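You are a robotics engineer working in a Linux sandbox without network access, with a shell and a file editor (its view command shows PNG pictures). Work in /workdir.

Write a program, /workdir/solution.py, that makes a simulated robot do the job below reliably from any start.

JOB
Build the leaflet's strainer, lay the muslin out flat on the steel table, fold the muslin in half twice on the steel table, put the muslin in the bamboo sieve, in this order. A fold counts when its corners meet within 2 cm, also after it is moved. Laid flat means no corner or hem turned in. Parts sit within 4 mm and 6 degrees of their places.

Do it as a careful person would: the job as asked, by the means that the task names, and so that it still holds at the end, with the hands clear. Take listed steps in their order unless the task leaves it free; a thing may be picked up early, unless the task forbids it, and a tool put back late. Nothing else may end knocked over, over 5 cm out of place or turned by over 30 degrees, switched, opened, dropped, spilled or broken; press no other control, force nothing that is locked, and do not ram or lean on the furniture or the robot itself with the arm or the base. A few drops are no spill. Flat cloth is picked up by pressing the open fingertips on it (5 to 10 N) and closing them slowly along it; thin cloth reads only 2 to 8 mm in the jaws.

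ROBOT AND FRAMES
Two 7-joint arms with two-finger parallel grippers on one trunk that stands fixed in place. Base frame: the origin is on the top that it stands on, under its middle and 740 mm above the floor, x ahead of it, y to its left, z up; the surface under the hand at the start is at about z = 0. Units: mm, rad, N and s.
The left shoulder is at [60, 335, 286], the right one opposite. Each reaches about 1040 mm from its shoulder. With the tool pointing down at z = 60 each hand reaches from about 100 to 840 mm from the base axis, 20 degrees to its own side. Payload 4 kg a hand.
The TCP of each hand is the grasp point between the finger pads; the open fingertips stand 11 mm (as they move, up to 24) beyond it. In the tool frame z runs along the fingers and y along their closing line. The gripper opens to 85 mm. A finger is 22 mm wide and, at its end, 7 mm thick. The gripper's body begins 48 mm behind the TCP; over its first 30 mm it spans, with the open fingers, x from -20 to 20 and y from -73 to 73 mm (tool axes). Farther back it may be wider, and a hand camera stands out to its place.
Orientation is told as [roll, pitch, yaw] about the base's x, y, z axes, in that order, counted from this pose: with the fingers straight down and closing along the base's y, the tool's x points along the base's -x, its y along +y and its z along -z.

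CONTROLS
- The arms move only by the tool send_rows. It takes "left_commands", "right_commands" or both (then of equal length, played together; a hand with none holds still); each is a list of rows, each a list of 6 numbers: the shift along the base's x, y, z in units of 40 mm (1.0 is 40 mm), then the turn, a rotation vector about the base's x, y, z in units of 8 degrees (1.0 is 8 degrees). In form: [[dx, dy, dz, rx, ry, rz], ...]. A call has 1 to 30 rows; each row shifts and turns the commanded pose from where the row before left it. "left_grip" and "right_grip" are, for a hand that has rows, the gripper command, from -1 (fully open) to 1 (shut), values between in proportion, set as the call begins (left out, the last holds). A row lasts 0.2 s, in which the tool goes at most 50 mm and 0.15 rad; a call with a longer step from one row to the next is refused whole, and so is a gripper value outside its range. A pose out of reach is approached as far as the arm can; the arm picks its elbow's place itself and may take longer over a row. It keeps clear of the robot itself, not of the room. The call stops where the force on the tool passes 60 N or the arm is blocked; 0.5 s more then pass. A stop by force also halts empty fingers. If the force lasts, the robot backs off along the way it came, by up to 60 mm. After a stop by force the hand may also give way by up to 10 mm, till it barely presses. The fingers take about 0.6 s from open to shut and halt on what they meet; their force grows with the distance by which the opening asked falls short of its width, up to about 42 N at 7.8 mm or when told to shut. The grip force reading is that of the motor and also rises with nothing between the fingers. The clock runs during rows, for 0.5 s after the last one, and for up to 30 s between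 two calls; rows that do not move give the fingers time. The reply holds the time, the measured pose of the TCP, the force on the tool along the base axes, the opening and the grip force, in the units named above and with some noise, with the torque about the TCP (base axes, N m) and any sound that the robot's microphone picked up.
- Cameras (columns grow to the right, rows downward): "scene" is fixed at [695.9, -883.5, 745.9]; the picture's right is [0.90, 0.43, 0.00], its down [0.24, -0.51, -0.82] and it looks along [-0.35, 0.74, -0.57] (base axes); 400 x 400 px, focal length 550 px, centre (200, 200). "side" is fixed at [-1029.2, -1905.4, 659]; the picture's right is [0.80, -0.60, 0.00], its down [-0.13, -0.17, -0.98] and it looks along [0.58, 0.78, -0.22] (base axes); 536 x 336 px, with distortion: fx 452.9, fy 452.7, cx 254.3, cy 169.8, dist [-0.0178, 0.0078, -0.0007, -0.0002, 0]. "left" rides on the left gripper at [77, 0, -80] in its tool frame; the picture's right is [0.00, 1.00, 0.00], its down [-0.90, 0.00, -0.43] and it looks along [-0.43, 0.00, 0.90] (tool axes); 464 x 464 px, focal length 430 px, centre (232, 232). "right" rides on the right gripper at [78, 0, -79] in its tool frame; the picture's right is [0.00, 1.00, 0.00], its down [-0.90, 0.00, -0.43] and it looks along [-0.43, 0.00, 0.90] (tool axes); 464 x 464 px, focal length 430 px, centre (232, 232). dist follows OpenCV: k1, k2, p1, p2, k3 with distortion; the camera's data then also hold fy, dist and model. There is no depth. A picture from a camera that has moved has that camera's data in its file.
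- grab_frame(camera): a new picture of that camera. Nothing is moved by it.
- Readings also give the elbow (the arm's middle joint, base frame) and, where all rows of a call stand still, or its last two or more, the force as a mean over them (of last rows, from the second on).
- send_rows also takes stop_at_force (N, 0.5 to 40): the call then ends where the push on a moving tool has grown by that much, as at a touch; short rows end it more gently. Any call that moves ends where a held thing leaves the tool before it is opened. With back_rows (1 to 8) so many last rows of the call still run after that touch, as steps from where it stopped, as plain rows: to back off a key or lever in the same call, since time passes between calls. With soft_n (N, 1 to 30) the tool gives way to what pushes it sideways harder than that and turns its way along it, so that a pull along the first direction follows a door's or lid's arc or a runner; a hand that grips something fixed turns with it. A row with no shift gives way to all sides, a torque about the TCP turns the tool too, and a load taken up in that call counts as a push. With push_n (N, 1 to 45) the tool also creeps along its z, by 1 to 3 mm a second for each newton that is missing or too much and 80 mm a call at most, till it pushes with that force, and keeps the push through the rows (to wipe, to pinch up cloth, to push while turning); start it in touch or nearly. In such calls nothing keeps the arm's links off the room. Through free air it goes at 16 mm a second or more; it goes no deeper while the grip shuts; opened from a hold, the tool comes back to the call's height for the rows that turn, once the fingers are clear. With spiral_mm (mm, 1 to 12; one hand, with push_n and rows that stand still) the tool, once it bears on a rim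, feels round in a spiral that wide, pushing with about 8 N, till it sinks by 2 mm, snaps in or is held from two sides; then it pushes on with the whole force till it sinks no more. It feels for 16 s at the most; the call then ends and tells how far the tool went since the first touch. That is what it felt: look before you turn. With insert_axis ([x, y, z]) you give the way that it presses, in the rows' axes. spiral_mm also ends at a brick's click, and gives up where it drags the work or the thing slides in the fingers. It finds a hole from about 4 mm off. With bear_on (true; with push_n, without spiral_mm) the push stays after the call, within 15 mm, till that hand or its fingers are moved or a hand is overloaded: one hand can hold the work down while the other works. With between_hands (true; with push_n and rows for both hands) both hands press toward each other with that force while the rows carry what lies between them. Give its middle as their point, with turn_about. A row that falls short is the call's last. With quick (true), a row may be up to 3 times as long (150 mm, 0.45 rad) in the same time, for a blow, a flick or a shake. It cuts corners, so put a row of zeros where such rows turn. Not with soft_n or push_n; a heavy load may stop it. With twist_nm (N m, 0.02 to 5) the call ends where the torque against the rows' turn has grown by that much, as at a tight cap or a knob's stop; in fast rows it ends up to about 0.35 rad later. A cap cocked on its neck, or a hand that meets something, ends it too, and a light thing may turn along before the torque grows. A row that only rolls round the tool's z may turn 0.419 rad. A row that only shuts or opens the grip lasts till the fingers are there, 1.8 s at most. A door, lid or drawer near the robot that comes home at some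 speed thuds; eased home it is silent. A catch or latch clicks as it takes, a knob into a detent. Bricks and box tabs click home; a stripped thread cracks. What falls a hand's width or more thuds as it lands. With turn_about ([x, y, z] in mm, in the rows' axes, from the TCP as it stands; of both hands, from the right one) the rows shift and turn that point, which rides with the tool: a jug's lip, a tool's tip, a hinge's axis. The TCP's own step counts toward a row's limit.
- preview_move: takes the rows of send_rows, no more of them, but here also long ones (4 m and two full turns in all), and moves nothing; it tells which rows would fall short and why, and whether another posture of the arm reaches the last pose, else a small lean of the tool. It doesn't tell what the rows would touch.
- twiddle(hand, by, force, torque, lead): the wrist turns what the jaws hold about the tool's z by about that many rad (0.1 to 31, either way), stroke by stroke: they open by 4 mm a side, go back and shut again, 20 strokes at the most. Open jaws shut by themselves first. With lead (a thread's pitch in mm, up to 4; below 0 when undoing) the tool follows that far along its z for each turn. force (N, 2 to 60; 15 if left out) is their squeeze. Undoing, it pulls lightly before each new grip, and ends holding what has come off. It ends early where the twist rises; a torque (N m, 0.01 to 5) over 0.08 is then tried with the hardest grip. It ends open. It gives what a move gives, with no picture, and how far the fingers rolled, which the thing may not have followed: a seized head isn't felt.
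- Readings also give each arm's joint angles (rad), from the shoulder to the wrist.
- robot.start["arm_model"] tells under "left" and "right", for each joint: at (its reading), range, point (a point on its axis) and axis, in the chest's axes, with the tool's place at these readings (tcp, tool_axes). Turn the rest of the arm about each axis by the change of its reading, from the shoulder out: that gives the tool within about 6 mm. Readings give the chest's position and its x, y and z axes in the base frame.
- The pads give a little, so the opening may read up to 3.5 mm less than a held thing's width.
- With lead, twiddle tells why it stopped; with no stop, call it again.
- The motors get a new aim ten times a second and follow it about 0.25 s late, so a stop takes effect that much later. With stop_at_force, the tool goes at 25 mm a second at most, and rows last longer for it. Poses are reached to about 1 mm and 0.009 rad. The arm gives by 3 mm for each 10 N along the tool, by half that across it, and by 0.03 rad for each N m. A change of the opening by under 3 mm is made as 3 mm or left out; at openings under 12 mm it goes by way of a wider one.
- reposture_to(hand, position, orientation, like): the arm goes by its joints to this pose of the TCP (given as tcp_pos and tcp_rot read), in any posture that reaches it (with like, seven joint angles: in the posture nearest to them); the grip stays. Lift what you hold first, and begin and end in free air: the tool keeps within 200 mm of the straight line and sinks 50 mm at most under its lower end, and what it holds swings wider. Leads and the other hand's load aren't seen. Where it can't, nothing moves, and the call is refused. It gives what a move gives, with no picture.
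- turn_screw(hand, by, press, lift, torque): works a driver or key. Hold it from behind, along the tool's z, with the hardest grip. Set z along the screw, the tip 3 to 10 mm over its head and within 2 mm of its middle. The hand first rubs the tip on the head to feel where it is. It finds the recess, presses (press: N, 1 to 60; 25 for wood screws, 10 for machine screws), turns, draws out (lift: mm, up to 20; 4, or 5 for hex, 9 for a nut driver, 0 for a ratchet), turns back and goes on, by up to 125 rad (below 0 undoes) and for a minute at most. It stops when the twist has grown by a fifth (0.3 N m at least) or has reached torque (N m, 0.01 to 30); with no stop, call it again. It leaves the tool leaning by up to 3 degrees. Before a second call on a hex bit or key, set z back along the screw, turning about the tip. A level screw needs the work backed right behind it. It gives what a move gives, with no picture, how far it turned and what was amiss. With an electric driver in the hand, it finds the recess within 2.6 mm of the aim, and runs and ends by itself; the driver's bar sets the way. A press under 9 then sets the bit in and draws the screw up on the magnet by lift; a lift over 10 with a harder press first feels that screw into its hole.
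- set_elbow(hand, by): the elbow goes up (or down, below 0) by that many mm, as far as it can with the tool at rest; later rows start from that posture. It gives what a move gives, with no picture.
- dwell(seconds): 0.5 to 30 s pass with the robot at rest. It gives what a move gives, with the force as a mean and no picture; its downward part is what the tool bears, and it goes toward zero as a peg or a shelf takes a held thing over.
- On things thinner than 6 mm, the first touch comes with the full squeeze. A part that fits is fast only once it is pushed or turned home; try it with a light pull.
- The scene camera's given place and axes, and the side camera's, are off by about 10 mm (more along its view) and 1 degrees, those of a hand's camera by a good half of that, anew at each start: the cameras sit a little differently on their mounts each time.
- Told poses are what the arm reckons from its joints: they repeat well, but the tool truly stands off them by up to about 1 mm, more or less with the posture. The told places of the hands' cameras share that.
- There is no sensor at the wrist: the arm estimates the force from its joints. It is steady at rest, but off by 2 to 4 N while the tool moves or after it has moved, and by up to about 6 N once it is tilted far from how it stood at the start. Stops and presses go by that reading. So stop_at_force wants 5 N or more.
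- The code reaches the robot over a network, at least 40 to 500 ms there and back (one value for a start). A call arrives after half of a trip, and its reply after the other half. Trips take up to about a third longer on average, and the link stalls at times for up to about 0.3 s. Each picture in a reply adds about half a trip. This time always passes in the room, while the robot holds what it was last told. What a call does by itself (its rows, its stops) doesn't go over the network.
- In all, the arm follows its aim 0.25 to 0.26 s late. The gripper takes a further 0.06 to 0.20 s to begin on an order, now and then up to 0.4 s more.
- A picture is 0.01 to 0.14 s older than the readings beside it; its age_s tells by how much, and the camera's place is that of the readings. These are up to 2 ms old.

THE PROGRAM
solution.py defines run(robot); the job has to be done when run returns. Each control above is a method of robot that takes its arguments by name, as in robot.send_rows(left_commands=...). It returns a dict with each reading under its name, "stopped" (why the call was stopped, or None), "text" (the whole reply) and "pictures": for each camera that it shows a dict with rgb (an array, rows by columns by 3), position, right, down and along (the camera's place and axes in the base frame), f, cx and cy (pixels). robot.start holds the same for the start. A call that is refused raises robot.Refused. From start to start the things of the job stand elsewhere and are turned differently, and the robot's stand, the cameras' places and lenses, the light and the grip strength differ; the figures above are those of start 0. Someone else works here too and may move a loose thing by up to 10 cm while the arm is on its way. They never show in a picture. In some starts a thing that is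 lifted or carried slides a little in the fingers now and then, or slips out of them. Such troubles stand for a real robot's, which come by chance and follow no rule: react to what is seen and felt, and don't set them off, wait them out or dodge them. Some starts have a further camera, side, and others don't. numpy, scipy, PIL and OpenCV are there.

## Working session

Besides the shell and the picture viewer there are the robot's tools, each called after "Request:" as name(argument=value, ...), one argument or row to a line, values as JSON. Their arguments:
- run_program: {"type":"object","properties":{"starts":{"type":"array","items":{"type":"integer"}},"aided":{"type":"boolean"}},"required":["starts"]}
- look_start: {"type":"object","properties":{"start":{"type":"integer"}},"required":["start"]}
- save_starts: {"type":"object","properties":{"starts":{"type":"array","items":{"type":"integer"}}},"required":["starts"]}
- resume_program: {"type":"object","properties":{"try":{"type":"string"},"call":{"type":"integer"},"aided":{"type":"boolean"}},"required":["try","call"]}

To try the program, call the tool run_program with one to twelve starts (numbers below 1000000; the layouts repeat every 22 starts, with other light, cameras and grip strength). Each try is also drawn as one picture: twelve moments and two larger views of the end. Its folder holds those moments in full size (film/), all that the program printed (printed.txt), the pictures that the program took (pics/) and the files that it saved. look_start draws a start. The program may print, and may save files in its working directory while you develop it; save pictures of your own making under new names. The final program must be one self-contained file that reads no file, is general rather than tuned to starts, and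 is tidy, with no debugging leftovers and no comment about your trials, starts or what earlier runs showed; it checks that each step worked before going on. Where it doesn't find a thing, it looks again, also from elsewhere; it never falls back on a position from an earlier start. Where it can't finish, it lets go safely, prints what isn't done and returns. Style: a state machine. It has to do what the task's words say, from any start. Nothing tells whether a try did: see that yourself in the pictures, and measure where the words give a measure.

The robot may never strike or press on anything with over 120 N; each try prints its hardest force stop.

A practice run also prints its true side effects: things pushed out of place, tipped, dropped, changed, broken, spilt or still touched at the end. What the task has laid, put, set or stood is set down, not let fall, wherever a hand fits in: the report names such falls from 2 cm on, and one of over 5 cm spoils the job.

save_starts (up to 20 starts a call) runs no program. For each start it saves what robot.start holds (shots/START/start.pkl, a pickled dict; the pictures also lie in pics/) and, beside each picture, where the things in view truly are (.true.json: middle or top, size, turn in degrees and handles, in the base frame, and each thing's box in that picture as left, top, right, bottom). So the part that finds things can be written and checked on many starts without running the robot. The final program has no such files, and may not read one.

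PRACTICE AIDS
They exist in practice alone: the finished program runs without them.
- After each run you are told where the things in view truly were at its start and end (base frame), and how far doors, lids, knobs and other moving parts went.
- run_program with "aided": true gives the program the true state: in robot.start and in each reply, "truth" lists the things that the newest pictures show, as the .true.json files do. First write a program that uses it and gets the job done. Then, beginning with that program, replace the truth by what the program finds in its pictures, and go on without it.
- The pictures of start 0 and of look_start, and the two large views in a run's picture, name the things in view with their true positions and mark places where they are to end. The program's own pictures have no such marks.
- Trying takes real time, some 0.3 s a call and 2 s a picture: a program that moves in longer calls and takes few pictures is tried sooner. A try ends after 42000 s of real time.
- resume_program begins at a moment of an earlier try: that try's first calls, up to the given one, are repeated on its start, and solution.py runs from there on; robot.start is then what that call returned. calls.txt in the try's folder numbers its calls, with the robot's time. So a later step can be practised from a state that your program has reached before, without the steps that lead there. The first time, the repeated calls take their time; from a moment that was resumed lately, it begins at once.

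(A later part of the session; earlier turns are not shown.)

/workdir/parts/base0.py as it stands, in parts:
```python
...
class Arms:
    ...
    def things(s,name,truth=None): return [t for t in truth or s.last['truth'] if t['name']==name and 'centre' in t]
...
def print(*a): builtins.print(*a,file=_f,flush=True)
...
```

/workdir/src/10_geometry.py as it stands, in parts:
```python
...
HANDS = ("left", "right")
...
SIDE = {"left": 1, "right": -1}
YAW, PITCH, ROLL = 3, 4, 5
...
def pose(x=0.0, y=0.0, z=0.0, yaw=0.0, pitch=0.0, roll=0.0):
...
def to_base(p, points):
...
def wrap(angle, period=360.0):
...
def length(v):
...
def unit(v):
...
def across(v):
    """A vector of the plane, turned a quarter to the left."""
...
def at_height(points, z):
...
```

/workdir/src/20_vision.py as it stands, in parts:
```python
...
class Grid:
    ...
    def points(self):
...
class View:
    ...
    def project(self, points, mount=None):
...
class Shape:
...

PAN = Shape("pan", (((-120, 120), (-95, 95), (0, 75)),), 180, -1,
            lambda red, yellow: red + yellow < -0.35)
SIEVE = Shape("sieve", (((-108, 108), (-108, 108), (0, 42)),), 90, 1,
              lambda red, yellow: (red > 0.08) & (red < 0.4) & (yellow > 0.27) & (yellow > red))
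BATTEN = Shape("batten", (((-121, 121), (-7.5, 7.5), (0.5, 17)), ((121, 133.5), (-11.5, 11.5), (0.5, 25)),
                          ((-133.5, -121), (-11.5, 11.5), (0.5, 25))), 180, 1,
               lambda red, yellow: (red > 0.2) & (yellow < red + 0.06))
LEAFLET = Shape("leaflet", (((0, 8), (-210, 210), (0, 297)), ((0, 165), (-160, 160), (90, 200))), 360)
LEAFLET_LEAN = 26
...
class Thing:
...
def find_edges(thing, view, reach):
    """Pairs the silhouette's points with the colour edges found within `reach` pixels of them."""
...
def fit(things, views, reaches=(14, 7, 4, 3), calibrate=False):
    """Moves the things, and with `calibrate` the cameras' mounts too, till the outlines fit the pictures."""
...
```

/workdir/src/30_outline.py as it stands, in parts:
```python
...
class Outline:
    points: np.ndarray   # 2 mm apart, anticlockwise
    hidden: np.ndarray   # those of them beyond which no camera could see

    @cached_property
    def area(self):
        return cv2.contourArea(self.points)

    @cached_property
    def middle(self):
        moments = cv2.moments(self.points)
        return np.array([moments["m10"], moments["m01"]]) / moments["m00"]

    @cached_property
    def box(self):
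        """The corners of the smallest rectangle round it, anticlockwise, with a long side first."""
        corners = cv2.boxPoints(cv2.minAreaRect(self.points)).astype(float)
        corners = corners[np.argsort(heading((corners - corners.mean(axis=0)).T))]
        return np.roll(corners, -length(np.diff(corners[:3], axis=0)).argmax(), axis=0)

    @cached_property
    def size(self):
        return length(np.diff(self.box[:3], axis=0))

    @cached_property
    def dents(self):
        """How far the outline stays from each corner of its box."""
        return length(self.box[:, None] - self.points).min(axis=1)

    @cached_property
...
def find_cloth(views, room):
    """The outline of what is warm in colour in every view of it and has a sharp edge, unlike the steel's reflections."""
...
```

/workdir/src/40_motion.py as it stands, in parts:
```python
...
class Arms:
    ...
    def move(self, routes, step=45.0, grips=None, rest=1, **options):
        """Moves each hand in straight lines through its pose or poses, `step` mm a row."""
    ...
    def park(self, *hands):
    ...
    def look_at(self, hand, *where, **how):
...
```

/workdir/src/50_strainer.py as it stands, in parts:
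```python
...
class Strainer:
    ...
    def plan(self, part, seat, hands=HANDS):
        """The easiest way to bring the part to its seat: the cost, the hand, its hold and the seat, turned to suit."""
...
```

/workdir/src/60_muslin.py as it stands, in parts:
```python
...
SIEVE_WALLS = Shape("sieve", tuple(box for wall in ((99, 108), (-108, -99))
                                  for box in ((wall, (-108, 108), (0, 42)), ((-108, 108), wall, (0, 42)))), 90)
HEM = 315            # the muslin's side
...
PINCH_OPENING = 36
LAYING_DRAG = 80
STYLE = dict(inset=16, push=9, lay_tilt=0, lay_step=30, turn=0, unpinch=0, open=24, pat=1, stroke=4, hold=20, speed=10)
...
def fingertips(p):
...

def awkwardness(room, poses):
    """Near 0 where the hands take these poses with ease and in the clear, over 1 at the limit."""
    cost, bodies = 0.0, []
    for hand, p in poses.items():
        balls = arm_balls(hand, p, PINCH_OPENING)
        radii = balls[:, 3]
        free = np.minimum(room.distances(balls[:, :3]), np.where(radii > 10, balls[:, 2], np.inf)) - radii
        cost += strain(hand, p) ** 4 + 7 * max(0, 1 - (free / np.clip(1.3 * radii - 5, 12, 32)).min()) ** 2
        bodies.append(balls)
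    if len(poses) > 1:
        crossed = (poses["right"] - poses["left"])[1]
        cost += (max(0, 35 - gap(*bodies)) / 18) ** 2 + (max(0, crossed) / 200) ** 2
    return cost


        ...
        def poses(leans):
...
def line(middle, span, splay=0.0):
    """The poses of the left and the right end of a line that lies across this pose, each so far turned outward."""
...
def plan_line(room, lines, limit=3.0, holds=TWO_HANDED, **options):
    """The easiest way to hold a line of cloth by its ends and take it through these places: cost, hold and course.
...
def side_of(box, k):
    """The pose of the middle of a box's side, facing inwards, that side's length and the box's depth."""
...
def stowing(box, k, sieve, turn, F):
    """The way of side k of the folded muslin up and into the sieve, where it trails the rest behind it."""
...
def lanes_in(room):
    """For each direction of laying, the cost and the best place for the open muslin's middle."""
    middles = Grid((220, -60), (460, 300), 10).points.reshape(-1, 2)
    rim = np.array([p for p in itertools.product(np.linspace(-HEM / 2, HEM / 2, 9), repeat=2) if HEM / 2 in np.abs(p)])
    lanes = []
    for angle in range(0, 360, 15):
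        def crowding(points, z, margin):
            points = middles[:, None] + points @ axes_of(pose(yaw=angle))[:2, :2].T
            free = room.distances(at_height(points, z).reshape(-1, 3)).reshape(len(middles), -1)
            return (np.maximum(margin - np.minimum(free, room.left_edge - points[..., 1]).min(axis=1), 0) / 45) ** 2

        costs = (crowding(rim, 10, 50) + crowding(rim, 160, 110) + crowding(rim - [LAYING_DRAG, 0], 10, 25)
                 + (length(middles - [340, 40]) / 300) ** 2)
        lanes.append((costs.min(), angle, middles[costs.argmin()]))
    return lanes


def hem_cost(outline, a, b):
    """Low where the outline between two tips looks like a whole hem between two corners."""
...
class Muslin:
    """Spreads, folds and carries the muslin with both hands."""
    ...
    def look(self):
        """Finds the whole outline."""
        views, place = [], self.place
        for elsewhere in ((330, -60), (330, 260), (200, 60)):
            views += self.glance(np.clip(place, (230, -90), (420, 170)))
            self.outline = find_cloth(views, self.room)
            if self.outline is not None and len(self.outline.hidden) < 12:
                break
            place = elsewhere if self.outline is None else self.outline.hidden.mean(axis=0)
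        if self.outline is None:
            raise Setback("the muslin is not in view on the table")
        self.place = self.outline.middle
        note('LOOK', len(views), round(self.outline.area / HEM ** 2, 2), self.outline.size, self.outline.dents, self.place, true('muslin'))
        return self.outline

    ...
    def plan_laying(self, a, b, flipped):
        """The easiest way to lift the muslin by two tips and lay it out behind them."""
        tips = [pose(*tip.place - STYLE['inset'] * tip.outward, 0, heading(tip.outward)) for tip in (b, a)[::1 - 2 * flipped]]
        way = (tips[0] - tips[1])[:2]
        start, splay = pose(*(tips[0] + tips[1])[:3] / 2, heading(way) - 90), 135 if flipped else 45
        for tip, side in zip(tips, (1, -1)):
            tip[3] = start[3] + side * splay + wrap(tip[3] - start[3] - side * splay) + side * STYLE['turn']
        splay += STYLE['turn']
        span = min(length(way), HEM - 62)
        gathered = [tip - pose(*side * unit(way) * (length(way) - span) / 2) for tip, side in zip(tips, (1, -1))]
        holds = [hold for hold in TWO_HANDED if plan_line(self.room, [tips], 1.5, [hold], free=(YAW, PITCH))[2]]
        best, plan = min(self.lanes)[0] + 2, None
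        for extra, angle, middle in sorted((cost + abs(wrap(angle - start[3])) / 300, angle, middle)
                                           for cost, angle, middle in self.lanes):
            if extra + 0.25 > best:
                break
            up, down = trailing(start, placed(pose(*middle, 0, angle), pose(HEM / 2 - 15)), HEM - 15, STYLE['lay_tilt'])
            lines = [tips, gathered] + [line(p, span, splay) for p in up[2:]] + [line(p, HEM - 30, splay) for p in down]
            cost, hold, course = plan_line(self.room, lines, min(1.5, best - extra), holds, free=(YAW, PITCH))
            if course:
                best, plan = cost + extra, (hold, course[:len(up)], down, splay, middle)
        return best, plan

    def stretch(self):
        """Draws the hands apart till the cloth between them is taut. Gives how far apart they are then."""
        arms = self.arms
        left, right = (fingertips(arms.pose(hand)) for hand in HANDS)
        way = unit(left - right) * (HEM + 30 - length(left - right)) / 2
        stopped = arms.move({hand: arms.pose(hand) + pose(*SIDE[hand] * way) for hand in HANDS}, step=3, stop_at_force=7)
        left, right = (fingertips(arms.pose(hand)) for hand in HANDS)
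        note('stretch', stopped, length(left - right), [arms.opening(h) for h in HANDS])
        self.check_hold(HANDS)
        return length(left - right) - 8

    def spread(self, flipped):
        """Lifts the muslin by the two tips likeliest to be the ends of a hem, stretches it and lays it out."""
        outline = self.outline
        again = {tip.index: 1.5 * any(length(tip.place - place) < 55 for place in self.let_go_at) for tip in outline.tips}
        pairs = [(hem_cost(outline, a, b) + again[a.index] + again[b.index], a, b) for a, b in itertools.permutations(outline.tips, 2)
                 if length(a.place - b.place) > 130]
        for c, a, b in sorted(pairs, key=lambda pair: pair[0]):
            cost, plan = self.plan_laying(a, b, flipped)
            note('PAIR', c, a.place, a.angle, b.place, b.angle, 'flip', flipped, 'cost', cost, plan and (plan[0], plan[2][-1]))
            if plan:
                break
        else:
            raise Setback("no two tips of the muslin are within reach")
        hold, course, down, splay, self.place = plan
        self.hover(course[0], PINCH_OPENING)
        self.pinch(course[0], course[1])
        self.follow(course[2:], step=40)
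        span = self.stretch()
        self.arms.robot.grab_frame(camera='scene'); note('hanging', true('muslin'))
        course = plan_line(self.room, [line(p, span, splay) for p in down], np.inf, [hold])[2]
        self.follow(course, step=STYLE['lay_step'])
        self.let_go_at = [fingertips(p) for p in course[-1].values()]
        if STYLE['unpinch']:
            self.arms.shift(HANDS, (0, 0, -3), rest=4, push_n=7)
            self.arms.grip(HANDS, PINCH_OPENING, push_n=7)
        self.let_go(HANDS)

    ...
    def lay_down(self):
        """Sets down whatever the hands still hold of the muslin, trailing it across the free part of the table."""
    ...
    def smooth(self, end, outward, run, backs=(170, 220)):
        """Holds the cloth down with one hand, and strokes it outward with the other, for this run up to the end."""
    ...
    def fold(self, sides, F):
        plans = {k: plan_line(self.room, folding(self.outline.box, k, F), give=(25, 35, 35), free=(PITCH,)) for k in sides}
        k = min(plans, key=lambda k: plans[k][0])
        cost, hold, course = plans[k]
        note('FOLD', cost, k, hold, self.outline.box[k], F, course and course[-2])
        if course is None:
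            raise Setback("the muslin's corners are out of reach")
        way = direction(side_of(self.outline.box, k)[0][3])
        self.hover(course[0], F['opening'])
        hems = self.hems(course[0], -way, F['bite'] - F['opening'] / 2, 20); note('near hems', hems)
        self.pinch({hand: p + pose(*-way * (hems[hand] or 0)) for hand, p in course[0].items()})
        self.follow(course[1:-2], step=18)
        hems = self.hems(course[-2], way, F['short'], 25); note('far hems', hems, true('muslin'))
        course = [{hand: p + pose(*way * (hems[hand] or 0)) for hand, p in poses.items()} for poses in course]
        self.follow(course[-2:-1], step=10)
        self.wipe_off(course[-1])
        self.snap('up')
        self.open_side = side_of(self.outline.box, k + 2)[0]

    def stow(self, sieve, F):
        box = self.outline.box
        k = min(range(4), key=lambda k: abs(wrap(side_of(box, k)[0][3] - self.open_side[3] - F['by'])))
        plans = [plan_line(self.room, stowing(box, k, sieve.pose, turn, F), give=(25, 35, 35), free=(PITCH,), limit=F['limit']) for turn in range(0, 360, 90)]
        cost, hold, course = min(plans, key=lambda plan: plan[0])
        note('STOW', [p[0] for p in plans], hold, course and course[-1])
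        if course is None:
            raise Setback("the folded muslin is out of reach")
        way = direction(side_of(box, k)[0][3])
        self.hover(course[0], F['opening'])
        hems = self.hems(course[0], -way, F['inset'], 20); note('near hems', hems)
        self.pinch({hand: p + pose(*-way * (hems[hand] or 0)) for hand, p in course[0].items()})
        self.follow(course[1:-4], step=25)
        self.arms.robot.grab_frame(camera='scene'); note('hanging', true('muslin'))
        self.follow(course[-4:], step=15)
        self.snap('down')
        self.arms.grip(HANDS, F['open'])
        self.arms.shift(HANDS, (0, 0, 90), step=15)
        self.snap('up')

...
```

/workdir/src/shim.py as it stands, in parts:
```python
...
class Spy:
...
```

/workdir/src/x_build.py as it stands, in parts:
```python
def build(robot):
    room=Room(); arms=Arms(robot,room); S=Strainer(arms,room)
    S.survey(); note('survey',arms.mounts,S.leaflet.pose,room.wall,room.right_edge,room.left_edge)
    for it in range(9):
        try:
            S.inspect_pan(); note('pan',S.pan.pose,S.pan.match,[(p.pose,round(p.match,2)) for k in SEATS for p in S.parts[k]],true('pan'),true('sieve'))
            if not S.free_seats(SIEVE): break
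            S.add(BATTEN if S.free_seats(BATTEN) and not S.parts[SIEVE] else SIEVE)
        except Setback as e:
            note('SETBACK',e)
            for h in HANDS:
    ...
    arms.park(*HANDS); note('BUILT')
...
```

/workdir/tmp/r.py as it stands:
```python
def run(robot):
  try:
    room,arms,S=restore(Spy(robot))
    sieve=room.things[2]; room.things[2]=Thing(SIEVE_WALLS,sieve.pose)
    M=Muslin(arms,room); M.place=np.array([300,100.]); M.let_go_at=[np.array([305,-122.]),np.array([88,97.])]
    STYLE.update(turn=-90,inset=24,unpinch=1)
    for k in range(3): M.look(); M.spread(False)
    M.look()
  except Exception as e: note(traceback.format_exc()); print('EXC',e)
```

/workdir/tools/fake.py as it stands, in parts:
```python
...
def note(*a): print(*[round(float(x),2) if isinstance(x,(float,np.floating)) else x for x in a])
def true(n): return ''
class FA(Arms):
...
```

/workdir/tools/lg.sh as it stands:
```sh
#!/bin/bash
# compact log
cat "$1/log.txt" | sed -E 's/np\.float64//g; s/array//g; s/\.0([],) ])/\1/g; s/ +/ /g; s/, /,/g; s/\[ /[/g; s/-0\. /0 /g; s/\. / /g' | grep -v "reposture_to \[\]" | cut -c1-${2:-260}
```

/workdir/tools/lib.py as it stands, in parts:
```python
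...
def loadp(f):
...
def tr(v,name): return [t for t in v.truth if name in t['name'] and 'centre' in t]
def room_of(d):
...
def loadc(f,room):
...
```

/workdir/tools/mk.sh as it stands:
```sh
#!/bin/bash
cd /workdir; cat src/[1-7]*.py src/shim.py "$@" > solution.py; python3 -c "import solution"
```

Request:
resume_program(
  try="016_start14",
  call=167,
  aided=true,
)

```text
start 14: the program ran to its end; ended at 411 s after 15 calls; force stops 0; side effects: muslin is still touched; picture: runs/030_start14/film.png
truly, at the start (base frame, mm): sieve batten middle [436.0, 286.0, 13.0], turned -112.0 degrees; sieve batten middle [594.0, 298.0, 13.0], turned 58.0 degrees; bamboo sieve middle [229.0, 214.0, 21.0], turned -89.0 degrees; muslin middle [296.0, -33.0, 15.0], its own corners [[411.0, -34.0, 1.0], [353.0, 38.0, 2.0], [229.0, -60.0, 5.0], [232.0, -128.0, 1.0]], 23% lying open; steel table top [320.0, -4.0, 0.0], turned 90.0 degrees; bamboo sieve top [229.0, 214.0, 4.0], turned 91.0 degrees; strainer leaflet middle [590.0, -178.0, 133.0], turned -91.0 degrees; blue syrup pan middle [340.0, -320.0, 38.0], turned 0.0 degrees; light switch rocker middle [735.0, 200.0, 453.0], turned to 7.0 degrees (shut -7.0, open 7.0)
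truly, at the end (base frame, mm): sieve batten middle [340.0, -375.0, 79.0], turned -180.0 degrees; sieve batten middle [341.0, -265.0, 79.0], turned 0.0 degrees; bamboo sieve middle [339.0, -319.0, 104.0], turned -90.0 degrees; muslin middle [320.0, 184.0, 4.0], its own corners [[280.0, -19.0, 7.0], [488.0, 167.0, 2.0], [324.0, 317.0, 5.0], [242.0, 122.0, 7.0]], 60% lying open; steel table top [320.0, -4.0, 0.0], turned 90.0 degrees; bamboo sieve top [339.0, -319.0, 87.0], turned -180.0 degrees; strainer leaflet middle [590.0, -178.0, 133.0], turned -91.0 degrees; tiffin leaflet middle [459.0, 208.0, -327.0], turned -90.0 degrees
truly, parts that move: light switch rocker turns from -7 (shut) to 7 (open) degrees: 7 at the start, 7 to 7 on the way, 7 at the end
EXC the left hand fell short of its place
```

```bash
cd /workdir && d=$(ls -d runs/* | tail -1); tools/lg.sh $d; python3 tools/looks.py 4 1.1 $d
```

```text
[3 t374 r4] LOOK 2 0.97 [316.5 315.6] [13.2 1.2 9.9 3.1] [302 103.7] [([[305,-122,10],[512,104,17],[297,324,1],[88,97,2]],17,0.97,[307,308,308,309,424,446])]
[3 t374 r4] PAIR 0.81 [512.4 104.8] 113.4 [295.2 322.8] 95.42 flip False cost 0.63 ((('left','right'),(270,270)),([420.8,230.8,6 ,45 ,0 ,0 ]))
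[9 t390 r22] pinched [1.9,1.6]
[11 t396 r42] stretch True 269.29 [1.9,1.6]
[12 t396 r42] hanging [([[227,-175,61],[268,-131,311],[64,83,330],[26,54,79]],349,0.1,[256,257,296,305,383,407])]
[15 t411 r111] Traceback (most recent call last): File "solution.py",line 1480,in run for k in range(3): M.look(); M.spread(False) ~~~~~~~~^^^^^^^ File "solution.py",line 1317,in spread self.follow(course,step=STYLE['lay_step']) ~~~~~~~~~~~^^^^^^^^^^^^^^^^^^^^
```

View /workdir/tmp/v.png

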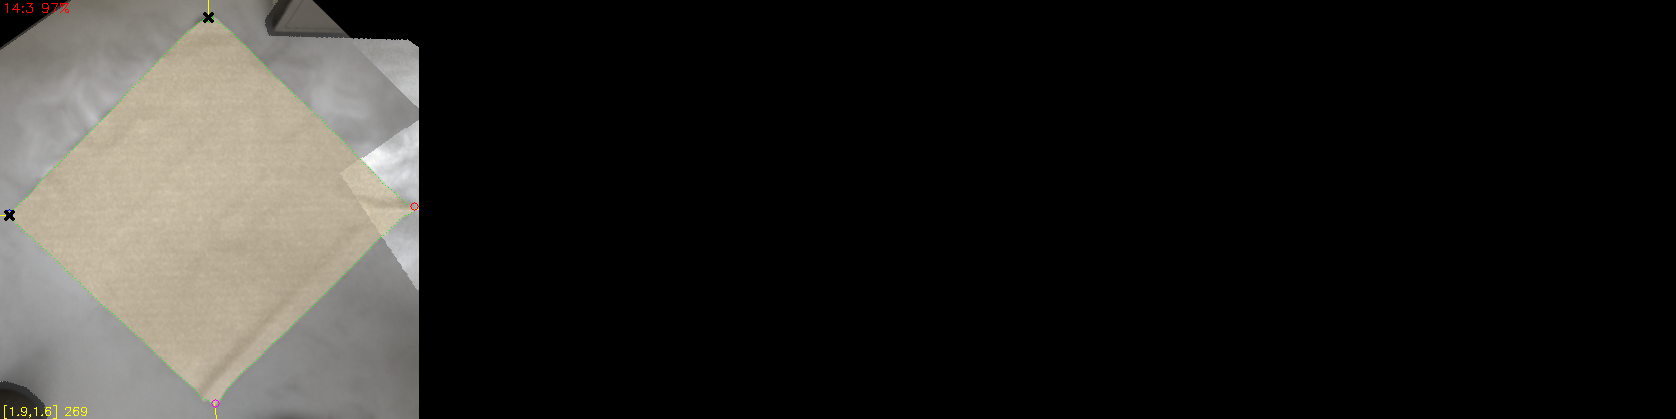

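```bash
cd /workdir && python3 - <<'E'
s=open('src/60_muslin.py').read()
s=s.replace("(hold, course[:len(up)], down, splay, middle)","(course[:len(up)], course[len(up):], middle)")
s=s.replace("hold, course, down, splay, self.place = plan","course, down, self.place = plan").replace("plan and (plan[0], plan[2][-1])","plan and plan[1][-1]")
s=s.replace("""        course = plan_line(self.room, [line(p, span, splay) for p in down], np.inf, [hold])[2]
""","""        course = [widened(poses, span) for poses in down]
""")
s=s.replace('''        left, right = (fingertips(arms.pose(hand)) for hand in HANDS)
        way = unit(left - right) * (HEM + 30 - length(left - right)) / 2
        stopped = arms.move({hand: arms.pose(hand) + pose(*SIDE[hand] * way) for hand in HANDS}, step=3, stop_at_force=7)
''','''        stopped = arms.move(widened({hand: arms.pose(hand) for hand in HANDS}, HEM + 30), step=3, stop_at_force=7)
''')
s=s.replace('''def awkwardness(''','''def widened(poses, span):
    """The two hands' poses, with their fingertips so far apart."""
    way = fingertips(poses["left"]) - fingertips(poses["right"])
    return {hand: p + pose(*SIDE[hand] * unit(way) * (span - length(way)) / 2) for hand, p in poses.items()}


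def awkwardness(''')
s=s.replace("LAYING_DRAG = 80","LAYING_DRAG = 60").replace("rim - [LAYING_DRAG, 0]","rim - [LAYING_DRAG + 30, 0]")
open('src/60_muslin.py','w').write(s)
E
tools/mk.sh tmp/st.py tmp/r.py
```

```text
(no output)
```

Request:
resume_program(
  try="016_start14",
  call=167,
  aided=true,
)

```text
start 14: the program ran to its end; ended at 486 s after 55 calls; force stops 0; side effects: none; picture: runs/031_start14/film.png
truly, at the start (base frame, mm): sieve batten middle [436.0, 286.0, 13.0], turned -112.0 degrees; sieve batten middle [594.0, 298.0, 13.0], turned 58.0 degrees; bamboo sieve middle [229.0, 214.0, 21.0], turned -89.0 degrees; muslin middle [296.0, -33.0, 15.0], its own corners [[411.0, -34.0, 1.0], [353.0, 38.0, 2.0], [229.0, -60.0, 5.0], [232.0, -128.0, 1.0]], 23% lying open; steel table top [320.0, -4.0, 0.0], turned 90.0 degrees; bamboo sieve top [229.0, 214.0, 4.0], turned 91.0 degrees; strainer leaflet middle [590.0, -178.0, 133.0], turned -91.0 degrees; blue syrup pan middle [340.0, -320.0, 38.0], turned 0.0 degrees; light switch rocker middle [735.0, 200.0, 453.0], turned to 7.0 degrees (shut -7.0, open 7.0)
truly, at the end (base frame, mm): sieve batten middle [340.0, -375.0, 79.0], turned -180.0 degrees; sieve batten middle [341.0, -265.0, 79.0], turned 0.0 degrees; bamboo sieve middle [339.0, -319.0, 104.0], turned -90.0 degrees; muslin middle [336.0, 145.0, 2.0], its own corners [[344.0, -76.0, 8.0], [547.0, 155.0, 12.0], [337.0, 362.0, 9.0], [122.0, 143.0, 4.0]], 93% lying open; steel table top [320.0, -4.0, 0.0], turned 90.0 degrees; bamboo sieve top [339.0, -319.0, 87.0], turned -180.0 degrees; light switch rocker middle [735.0, 200.0, 453.0], turned to 7.0 degrees (shut -7.0, open 7.0); strainer leaflet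 middle [590.0, -178.0, 133.0], turned -91.0 degrees
truly, parts that move: light switch rocker turns from -7 (shut) to 7 (open) degrees: 7 at the start, 7 to 7 on the way, 7 at the end
```

```bash
cd /workdir && d=$(ls -d runs/* | tail -1); tools/lg.sh $d; python3 tools/looks.py 4 1.1 $d
```

```text
[3 t374 r5] LOOK 2 0.97 [316.6 315.4] [13 1.4 9.7 3.2] [301.9 103.7] [([[305,-122,10],[512,104,17],[297,324,1],[88,97,2]],17,0.97,[307,308,308,309,424,446])]
[3 t374 r6] PAIR 0.78 [512.5 105.1] 112.37 [295.1 322.8] 95.25 flip False cost 0.52 {'left': ([322.8,339.3,31.7,96 ,-6 ,6 ]),'right': ([519 ,137.5,31.7,360 ,-6 ,6 ])}
[9 t389 r39] pinched [1.9,1.6]
[11 t395 r78] stretch True 271.84 [1.9,1.6]
[12 t395 r80] hanging [([[244,-156,62],[285,-106,319],[69,106,335],[29,50,72]],344,0.12,[265,272,298,303,388,417])]
[21 t413 r140] LOOK 2 0.93 [314.7 306 ] [10.2 3.4 7.5 1.4] [335.6 142.3] [([[345,-77,9],[547,148,15],[337,362,11],[124,143,3]],15,0.93,[300,302,306,312,423,439])]
[21 t413 r141] PAIR 0.13 [124.9 144.5] 95.86 [341.7 -74.5] 83.87 flip False cost 0.51 {'right': ([307.2,-73.7,31.7,84 ,-6 ,-6 ]),'left': ([115.5,126.7,32.9,174 ,-18 ,-6 ])}
[26 t424 r180] pinched [1.9,1.6]
[28 t430 r213] stretch True 265.82 [1.6,1.9]
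[29 t430 r214] hanging [([[559,161,334],[607,196,77],[368,376,44],[351,368,316]],348,0.12,[264,273,294,301,390,408])]
[37 t443 r248] LOOK 2 0.91 [313 306.6] [5.6 0.9 12.9 4.9] [302.7 123.8] [([[302,-97,12],[513,118,15],[298,340,8],[90,114,2]],15,0.92,[299,301,307,309,423,437])]
[37 t443 r248] PAIR 0.32 [512.1 118.1] 100.85 [296.6 338.7] 82.83 flip False cost 0.59 {'left': ([322.5,341.3,30.7,264 ,0 ,-6 ]),'right': ([519.,140.,31.,360.,-6.,0.])}
[43 t463 r285] pinched [2.4,1.6]
[45 t469 r324] stretch True 268.87 [2.4,1.6]
[46 t469 r325] hanging [([[255,-125,34],[282,-113,342],[81,103,327],[38,94,58]],342,0.1,[273,295,309,309,410,428])]
[55 t486 r398] LOOK 2 0.93 [317.4 306.1] [14.2 6.5 5.8 3.9] [334.4 143.1] [([[344,-76,8],[547,155,12],[337,362,9],[122,143,4]],13,0.93,[295,307,308,312,425,438])]
```

View /workdir/tmp/v.png

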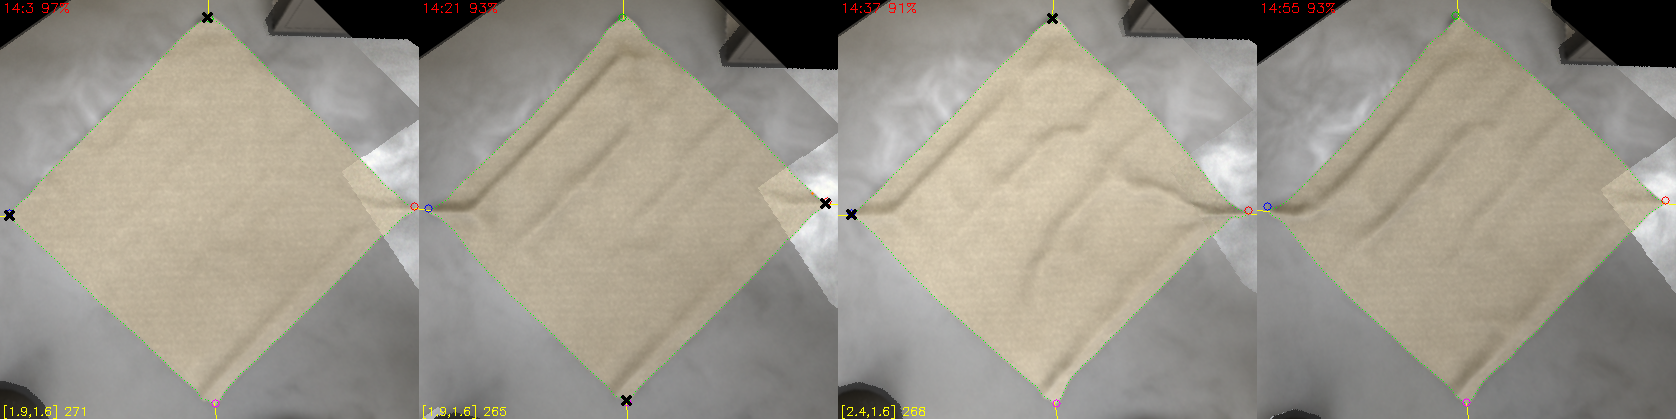

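```bash
cd /workdir && python3 - <<'E'
s=open('src/30_outline.py').read()
s=s.replace('''        """How far the outline stays from each corner of its box."""
        return length(self.box[:, None] - self.points).min(axis=1)
''','''        """How far the outline stays from each of its corners."""
        return length(self.corners[:, None] - self.points).min(axis=1)
''').replace('''    @cached_property
    def dents(self):''','''    @cached_property
    def corners(self):
        """Where the lines of its four sides meet, in the order of the box's corners."""
        lines = []
        for a, b in zip(self.box, np.roll(self.box, -1, axis=0)):
            along, inside = (self.points - a) @ (b - a) / length(b - a) ** 2, (self.points - self.middle) @ across(b - a)
            side = self.points[(np.abs(along - 0.5) < 0.38) & (inside < 0)]
            way, point = cv2.fitLine(side, cv2.DIST_HUBER, 0, 0.01, 0.01).reshape(2, 2)
            lines.append(np.cross([*point, 1], [*way, 0]))
        meetings = np.cross(np.roll(lines, 1, axis=0), lines)
        return meetings[:, :2] / meetings[:, 2:]

    @cached_property
    def sides(self):
        return length(np.roll(self.corners, -1, axis=0) - self.corners)

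    @cached_property
    def dents(self):''')
open('src/30_outline.py','w').write(s)
s=open('src/60_muslin.py').read()
s=s.replace("self.outline.size, self.outline.dents","self.outline.sides, self.outline.dents")
s=s.replace("""        self.open_side = side_of(self.outline.box, k + 2)[0]
""","""        ends = np.roll(self.outline.box, -k, axis=0)[2:]
        self.loose = ends.mean(axis=0) if len(sides) == 4 else min(ends, key=lambda end: length(end - self.loose))
""")
s=s.replace("""        k = min(range(4), key=lambda k: abs(wrap(side_of(box, k)[0][3] - self.open_side[3] - F['by'])))
        plans = [plan_line(self.room, stowing(box, k, sieve.pose, turn, F), give=(25, 35, 35), free=(PITCH,), limit=F['limit']) for turn in range(0, 360, 90)]
        cost, hold, course = min(plans, key=lambda plan: plan[0])
""","""        j = length(box - self.loose).argmin()
        plans = [(*plan_line(self.room, stowing(box, k, sieve.pose, turn, F), give=(25, 35, 35), free=(PITCH,), limit=F['limit']), k) for turn in range(0, 360, 90) for k in (j, j - 1)]
        cost, hold, course, k = min(plans, key=lambda plan: plan[0])
""")
open('src/60_muslin.py','w').write(s)
E
cat > tmp/r_full.py <<'E'
def run(robot):
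  try:
    rng=np.random.default_rng(int(abs(sum(robot.start['left_tcp_pos']))*10+robot.start['pictures']['left']['rgb'].sum()%1000))
    room,arms,S=build(Spy(robot))
    sieve=S.parts[SIEVE][0]; room.things=[S.leaflet,S.pan,Thing(SIEVE_WALLS,sieve.pose)]
    if sieve.pose[2]<40: return
    M=Muslin(arms,room); stroked=False; flat=False; STYLE['snap']=1
    STYLE.update(turn=-90,inset=int(rng.choice([20,26])),unpinch=0,lay_step=int(rng.choice([30,48]))); note('STYLE',STYLE)
    for it in range(9):
        try:
            o=M.look()
            near=o.area>0.85*HEM**2 and o.sides.min()>296
            if near and o.dents.max()<13 and o.area>0.91*HEM**2: flat=True; break
            if it==8: break
            if near and not stroked and 13<=o.dents.max()<60:
                stroked=True
                k=o.dents.argmax(); c=o.corners[k]
                for j in (1,-1):
                    u,v=unit(c-o.corners[(k+j)%4]),unit(o.corners[(k-j)%4]-c)
                    try: M.smooth(c+max(14,o.dents[k])*v+15*u,u,2*o.dents[k]+60,(150,190))
                    except Setback as e: note('SETBACK',e)
            else:
                M.spread(False); stroked=False
        except Setback as e:
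            note('SETBACK',e); M.lay_down()
    note('FLAT',flat,it); print('FLAT',flat,it)
    if not flat: return
    M.fold(range(4),dict(side=14,bite=28,opening=34,roll=2,short=28,z=7,tilt=25,sweep=35,rise=0,arc=0.37,slack=6)); M.look()
    M.fold((1,3),dict(side=17,bite=30,opening=36,roll=3,short=32,z=10,tilt=25,sweep=37,rise=0,arc=0.37,slack=2))
    M.look()
    M.stow(sieve,dict(side=20,inset=35,opening=50,roll=0,z=8,tilt=0,slack=3,open=36,limit=4))
    arms.park('left'); arms.look_at('right',at_height(sieve.pose,90),370,[270],[0]); note('END',true('muslin')); arms.park(*HANDS)
  except Exception as e: note(traceback.format_exc()); print('EXC',e)
E
sed -i 's/for it in range(9):/for it in range(7):/' src/x_build.py
tools/mk.sh src/x_build.py tmp/r_full.py
cat > tmp/t.py <<'E'
exec(open('/workdir/tools/fake.py').read())
import re
for d in sorted(glob.glob('runs/027_start1*')):
    room=room_of(d); room.things[2]=Thing(SIEVE_WALLS,room.things[2].pose)
    M=Muslin(FA(room),room); STYLE.update(turn=-90,inset=22)
    ns=[int(re.match(r'\[(\d+)',l)[1]) for l in open(d+'/log.txt') if ' LOOK 2' in l][:4]
    for n in ns:
        o=find_cloth([loadc(f'{d}/p{k:03d}.pkl',room) for k in (n-1,n)],room)
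        pairs=sorted([(hem_cost(o,a,b),a,b) for a,b in itertools.permutations(o.tips,2) if length(a.place-b.place)>130],key=lambda p:p[0])
        for c,a,b in pairs[:3]:
            t=time.time(); cost,plan=M.plan_laying(a,b,False)
            note(d[-7:],n,o.sides,o.dents,c,length(a.place-b.place),cost,plan and plan[2],time.time()-t)
            if plan: break
E
python3 tmp/t.py
```

```text
start10 136 [145.9 110.3 204.6 145.9] [ 0.6  3.9 28.3  8.7] 1.46 169.2 1.54 [300  20] 2.0
start10 151 [167.  224.9 344.6 195.3] [ 1.   4.7 34.2 14.2] 0.94 281.76 0.69 [300  60] 1.61
start10 167 [339.  274.1 277.7 238. ] [42.3  0.8  1.5  6.6] 0.13 313.36 0.8 [300  60] 1.15
start10 182 [325.2 274.1 301.3 223.7] [32.4  0.9  7.6  9.7] 0.28 312.09 0.74 [300  60] 1.1
start11 196 [207.7 132.6 176.8 151.9] [ 2.7 28.7  2.6 37.3] 1.87 167.45 0.69 [320  60] 2.61
start11 211 [297.6 255.  283.1 227.1] [17.2 55.7 37.4 10.9] 2.33 199.73 0.6 [310 130] 1.26
start11 226 [314.7 308.  279.8 264.7] [ 9.1 25.5 43.4  5.7] 1.53 286.67 0.4 [320  60] 0.55
start11 231 [315.  306.2 279.8 265.3] [ 9.9 24.7 43.3  5.9] 1.59 286.63 0.4 [320  60] 0.44
start16 157 [207.1 119.6 124.4 150.8] [13.9  4.9  4.   5.2] 1.56 201.63 0.39 [320  60] 1.9
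start16 174 [276.7 330.  349.5 248.4] [ 0.  33.9 13.4 65.5] 1.35 285.78 0.3 [320  60] 0.43
start16 189 [307.2 310.5 313.5 286.6] [3.7 8.7 3.8 6.8] 0.47 293.41 0.37 [330 120] 3.31
start16 204 [305.2 308.  308.1 309.8] [14.3  8.7  3.   2.7] 0.28 304.45 0.46 [350 150] 0.85
start17 134 [ 86.1 148.9 201.3 176.7] [ 1.1  4.7 11.9 18.2] 1.68 153.68 0.96 [330 150] 1.48
start17 150 [370.1 224.  243.3 235. ] [12.8 63.2  3.1  8.2] 0.91 309.52 0.8 [310 140] 1.31
start17 165 [310.3 296.4 303.8 280.2] [ 1.4  3.2 17.4  9.3] 0.29 313.51 0.68 [310 140] 0.66
start17 181 [301.4 301.3 291.9 293.8] [ 5.4  1.1 28.1  4.5] 0.39 301.6 0.69 [310 140] 0.73
```

```bash
cd /workdir && cat > tools/slips.py <<'E'
import glob,re,sys
for d in sorted(sum([glob.glob(f'runs/{r}_*') for r in sys.argv[1:]],[])):
    prev=None; why=[]
    for l in open(d+'/log.txt'):
        if 'BUILT' in l: break
        if 'SETBACK' in l: why.append(l.split()[0][1:]+':'+re.sub('stopped in |: the held.*','',l.split('SETBACK ')[1].strip())[-34:])
        if '] pan [' in l:
            try: cur=eval(l[l.rindex('[(['):])
            except Exception: continue
            if why and prev: print(d[5:],why,[([int(v) for v in c],int(y),int(t)) for c,y,t in cur if (c,y,t) not in prev],'from',[[int(v) for v in c] for c,y,t in prev if (c,y,t) not in cur])
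            prev=cur; why=[]
E
python3 tools/slips.py 011 013 027 | grep -v "short of"
```

```text
011_start1 ['37:the batten is not where it was'] [] from []
011_start1 ['55:the batten is not where it was'] [] from []
011_start1 ['73:the batten is not where it was'] [] from []
011_start1 ['91:the batten is not where it was'] [] from []
011_start1 ['110:the batten is not where it was'] [] from []
011_start1 ['128:the batten is not where it was'] [] from []
011_start1 ['146:the batten is not where it was'] [] from []
011_start1 ['164:the batten is not where it was'] [] from []
011_start10 ['35:no clear way for the right hand'] [] from []
011_start10 ['48:no clear way for the right hand'] [] from []
011_start10 ['61:no clear way for the right hand'] [] from []
011_start10 ['74:no clear way for the right hand'] [] from []
011_start10 ['87:no clear way for the right hand'] [] from []
011_start10 ['100:no clear way for the right hand'] [] from []
011_start10 ['113:no clear way for the right hand'] [] from []
011_start10 ['126:no clear way for the right hand'] [] from []
011_start2 ['40:row 7 (right hand)'] [([410, 158, 13], -103, 0)] from [[411, 173, 13]]
011_start2 ['126:the held sieve is not where it was'] [([205, 150, 21], -91, 0)] from [[339, -370, 153]]
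011_start2 ['156:the held sieve is not where it was'] [([205, 149, 21], -91, 0)] from [[340, -371, 150]]
011_start3 ['129:the held sieve is not where it was'] [([343, -368, 104], 89, 0)] from [[344, -370, 156]]
011_start3 ['159:the held sieve is not where it was'] [([341, -367, 104], 88, 0)] from [[344, -371, 157]]
011_start3 ['188:the held sieve is not where it was'] [([339, -425, 79], 180, 0), ([340, -314, 79], 180, 0), ([341, -364, 104], 87, 0)] from [[339, -424, 79], [340, -314, 79], [343, -370, 159]]
011_start5 ['66:row 5 (left hand)'] [([576, 264, 13], -107, 0)] from [[573, 263, 13]]
011_start6 ['66:row 4 (left hand)'] [([651, 277, 12], -91, 90)] from [[621, 278, 13]]
011_start6 ['84:the batten is not where it was'] [] from []
011_start6 ['102:the batten is not where it was'] [] from []
011_start6 ['120:the batten is not where it was'] [] from []
011_start6 ['138:the batten is not where it was'] [] from []
011_start6 ['156:the batten is not where it was'] [] from []
011_start6 ['174:the batten is not where it was'] [] from []
013_start1 ['41:row 21 (left hand)'] [([307, -134, 13], -12, 0)] from [[402, 360, 13]]
013_start1 ['104:anded pose is now the measured one'] [([290, -218, 79], 0, 0), ([503, 361, 13], -74, 0)] from [[290, -216, 79], [292, -328, 125]]
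013_start16 ['67:row 26 (left hand)'] [([337, -266, 83], 0, 2)] from [[590, 238, 13]]
013_start16 ['89:row 5 (left hand)'] [([336, -257, 83], 4, 2)] from [[337, -266, 83]]
013_start16 ['138:e sieve is not between the fingers'] [([283, 327, 21], 5, 0)] from [[245, 278, 21]]
013_start3 ['65: batten is not between the fingers'] [([526, 239, 13], -97, 0)] from [[594, 263, 13]]
027_start0 ['40:row 4 (right hand)'] [([372, 228, 12], -103, 90)] from [[342, 234, 13]]
027_start0 ['61:row 4 (right hand)'] [([379, 229, 12], -105, 90)] from [[372, 228, 12]]
027_start10 ['68: batten is not between the fingers'] [([537, 306, 13], -66, 0)] from [[594, 312, 13]]
027_start11 ['40:row 4 (left hand)'] [] from []
027_start11 ['92:row 4 (right hand)'] [([575, 212, 13], -91, 0)] from [[575, 210, 13]]
027_start11 ['111:row 5 (right hand)'] [([576, 212, 13], -95, 0)] from [[575, 212, 13]]
027_start11 ['130:ers met something above the batten'] [([568, 269, 13], -95, 0)] from [[576, 212, 13]]
027_start11 ['158:row 1 (right hand)'] [([340, -375, 79], 0, 0)] from [[340, -375, 127]]
027_start16 ['66:ers met something above the batten'] [([531, 277, 13], -43, 0)] from [[590, 238, 13]]
027_start16 ['118:row 5 (right hand)'] [([255, 219, 21], 6, 0)] from [[245, 278, 21]]
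027_start17 ['38: batten is not between the fingers'] [([390, 268, 13], -89, 0)] from [[459, 315, 13]]
027_start2 ['67: batten is not between the fingers'] [([644, 290, 13], -59, 0)] from [[571, 226, 13]]
027_start3 ['39:row 5 (right hand)'] [([409, 203, 12], -98, 90)] from [[441, 201, 13]]
027_start3 ['60:row 5 (right hand)'] [([400, 204, 13], -100, 180), ([250, 229, 21], 81, 0)] from [[409, 203, 12], [253, 229, 21]]
027_start5 ['39:row 4 (right hand)'] [([432, 271, 13], -93, 0)] from [[433, 271, 13]]
027_start5 ['62:row 21 (right hand)'] [([342, -356, 88], -3, 0)] from [[432, 271, 13]]
027_start5 ['111:row 5 (left hand)'] [([570, 263, 13], -105, 0)] from [[573, 263, 13]]
```

```bash
cd /workdir && python3 - <<'E'
s=open('src/20_vision.py').read()
a=s.index('BATTEN = Shape('); b=s.index('LEAFLET = Shape')
s=s[:a]+'''BATTEN = batten((-7.5, 7.5), (0.5, 17), 11.5, 25)
BATTEN_ON_ITS_SIDE = batten((-12.5, 4.5), (4, 19), 12.5, 23)  # with its underside towards -y
BATTEN_OVERTURNED = batten((-7.5, 7.5), (8, 25), 11.5, 25)
'''+s[b:]
s=s.replace('''PAN = Shape(''','''def batten(bar_y, bar_z, half_width, height):
    """A bar with a block at each end."""
    blocks = [(x, (-half_width, half_width), (0.5, height)) for x in ((121, 133.5), (-133.5, -121))]
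    return Shape("batten", (((-121, 121), bar_y, bar_z), *blocks), 180, 1,
                 lambda red, yellow: (red > 0.2) & (yellow < red + 0.06))


PAN = Shape(''')
open('src/20_vision.py','w').write(s)
E
cat > tmp/t.py <<'E'
exec(open('/workdir/tools/lib.py').read())
for d in ['runs/027_start0','runs/027_start3','runs/027_start10','runs/027_start16','runs/027_start5']:
    F=sorted(glob.glob(d+'/p*.pkl')); F=[f for f in F if 25<int(f[-7:-4])<112]; V=[loadp(f) for f in F]
    for i,v in enumerate(V[:-1]):
        w=V[i+1]
        if w.arms[w.hand+'_tcp_pos'][2]<115 and w.hand==v.hand:
            T=tr(v,'batten')
            if not T: continue
            t=min(T,key=lambda t:length(np.array(t['centre'][:2])-w.arms[w.hand+'_tcp_pos'][:2]))
            if length(np.array(t['centre'][:2])-w.arms[w.hand+'_tcp_pos'][:2])>50: continue
            for name,views in (('one',[v]),('two',[v,w])):
                out=[]
                for sh,turn in ((BATTEN,0),(BATTEN_ON_ITS_SIDE,0),(BATTEN_ON_ITS_SIDE,180),(BATTEN_OVERTURNED,0)):
                    g=Thing(sh,pose(*t['centre'][:2],0,t['yaw']+turn)); fit([g],views)
                    e=[]
                    for u in views:
                        P,N,Fd,_,_=find_edges(g,u,6); m=np.abs(P[:,0])>121.5; e+=list(np.abs(((u.project(to_base(g.pose,P))-Fd)*N).sum(1))[m]/max(1,330/length(u.told_place-g.pose[:3])))
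                    out.append('%.2f/%.1f'%(g.match,np.mean(e)))
                print(d[9:],F[i][-7:-4],t['tilt'],name,*out,end=' | ')
            print()
E
python3 tmp/t.py
```

```text
start0 034 0 one 0.99/0.3 0.48/2.3 0.45/1.5 0.99/0.3 | start0 034 0 two 0.97/0.5 0.45/3.2 0.42/2.9 0.96/0.4 | 
start0 055 90 one 0.61/2.3 0.98/0.3 0.91/0.2 0.75/2.4 | start0 055 90 two 0.65/2.8 0.96/0.8 0.89/0.5 0.74/3.2 | 
start0 076 90 one 0.62/2.3 0.98/0.3 0.91/0.2 0.81/2.5 | start0 076 90 two 0.65/2.7 0.96/0.9 0.89/0.5 0.75/2.8 | 
start3 033 0 one 0.98/0.3 0.50/2.0 0.48/2.1 0.98/0.3 | start3 033 0 two 0.98/0.4 0.44/2.8 0.45/2.5 0.98/0.3 | 
start3 054 90 one 0.47/2.6 0.90/0.2 0.99/0.4 0.47/2.7 | start3 054 90 two 0.44/3.0 0.89/0.4 0.98/0.6 0.66/2.9 | 
start3 076 180 one 0.97/0.2 0.47/3.2 0.46/2.6 0.97/0.2 | start3 076 180 two 0.97/0.3 0.55/3.3 0.66/3.2 0.97/0.3 | 
start3 105 0 one 0.97/0.2 0.50/1.7 0.49/1.7 0.96/0.1 | start3 105 0 two 0.69/1.1 0.48/2.9 0.51/1.6 0.85/0.6 | 
start10 035 0 one 0.86/1.5 0.48/2.7 0.44/2.7 0.86/1.5 | start10 035 0 two 0.65/2.7 0.47/1.7 0.45/2.2 0.71/1.7 | 
start10 063 0 one 0.96/0.4 0.51/2.4 0.46/2.0 0.96/0.4 | start10 063 0 two 0.58/1.1 0.47/3.0 0.47/3.1 0.77/0.9 | 
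start10 084 0 one 0.96/0.4 0.46/2.3 0.46/2.0 0.96/0.3 | start10 084 0 two 0.74/0.8 0.50/3.1 0.50/3.1 0.83/0.6 | 
start16 034 0 one 0.98/0.2 0.52/2.0 0.52/1.4 0.98/0.2 | start16 034 0 two 0.50/0.8 0.47/2.5 0.46/2.5 0.70/0.7 | 
start16 062 0 one 0.97/0.3 0.49/2.3 0.46/2.4 0.97/0.3 | start16 062 0 two 0.96/0.3 0.45/2.8 0.45/2.7 0.97/0.3 | 
start16 082 0 one 0.96/0.3 0.45/2.6 0.45/2.5 0.96/0.3 | start16 082 0 two 0.98/0.2 0.45/2.7 0.44/2.8 0.97/0.3 | 
start5 033 0 one 0.98/0.3 0.51/2.1 0.48/1.6 0.98/0.3 | start5 033 0 two 0.99/0.4 0.46/2.3 0.46/1.7 0.96/0.4 | 
start5 055 0 one 0.98/0.3 0.50/2.2 0.49/1.6 0.98/0.3 | start5 055 0 two 0.98/0.4 0.46/2.2 0.47/1.3 0.98/0.4 | 
start5 105 0 one 0.96/0.3 0.46/2.5 0.43/2.4 0.95/0.3 | start5 105 0 two 0.95/0.7 0.43/3.0 0.43/2.4 0.94/0.6 | 
```

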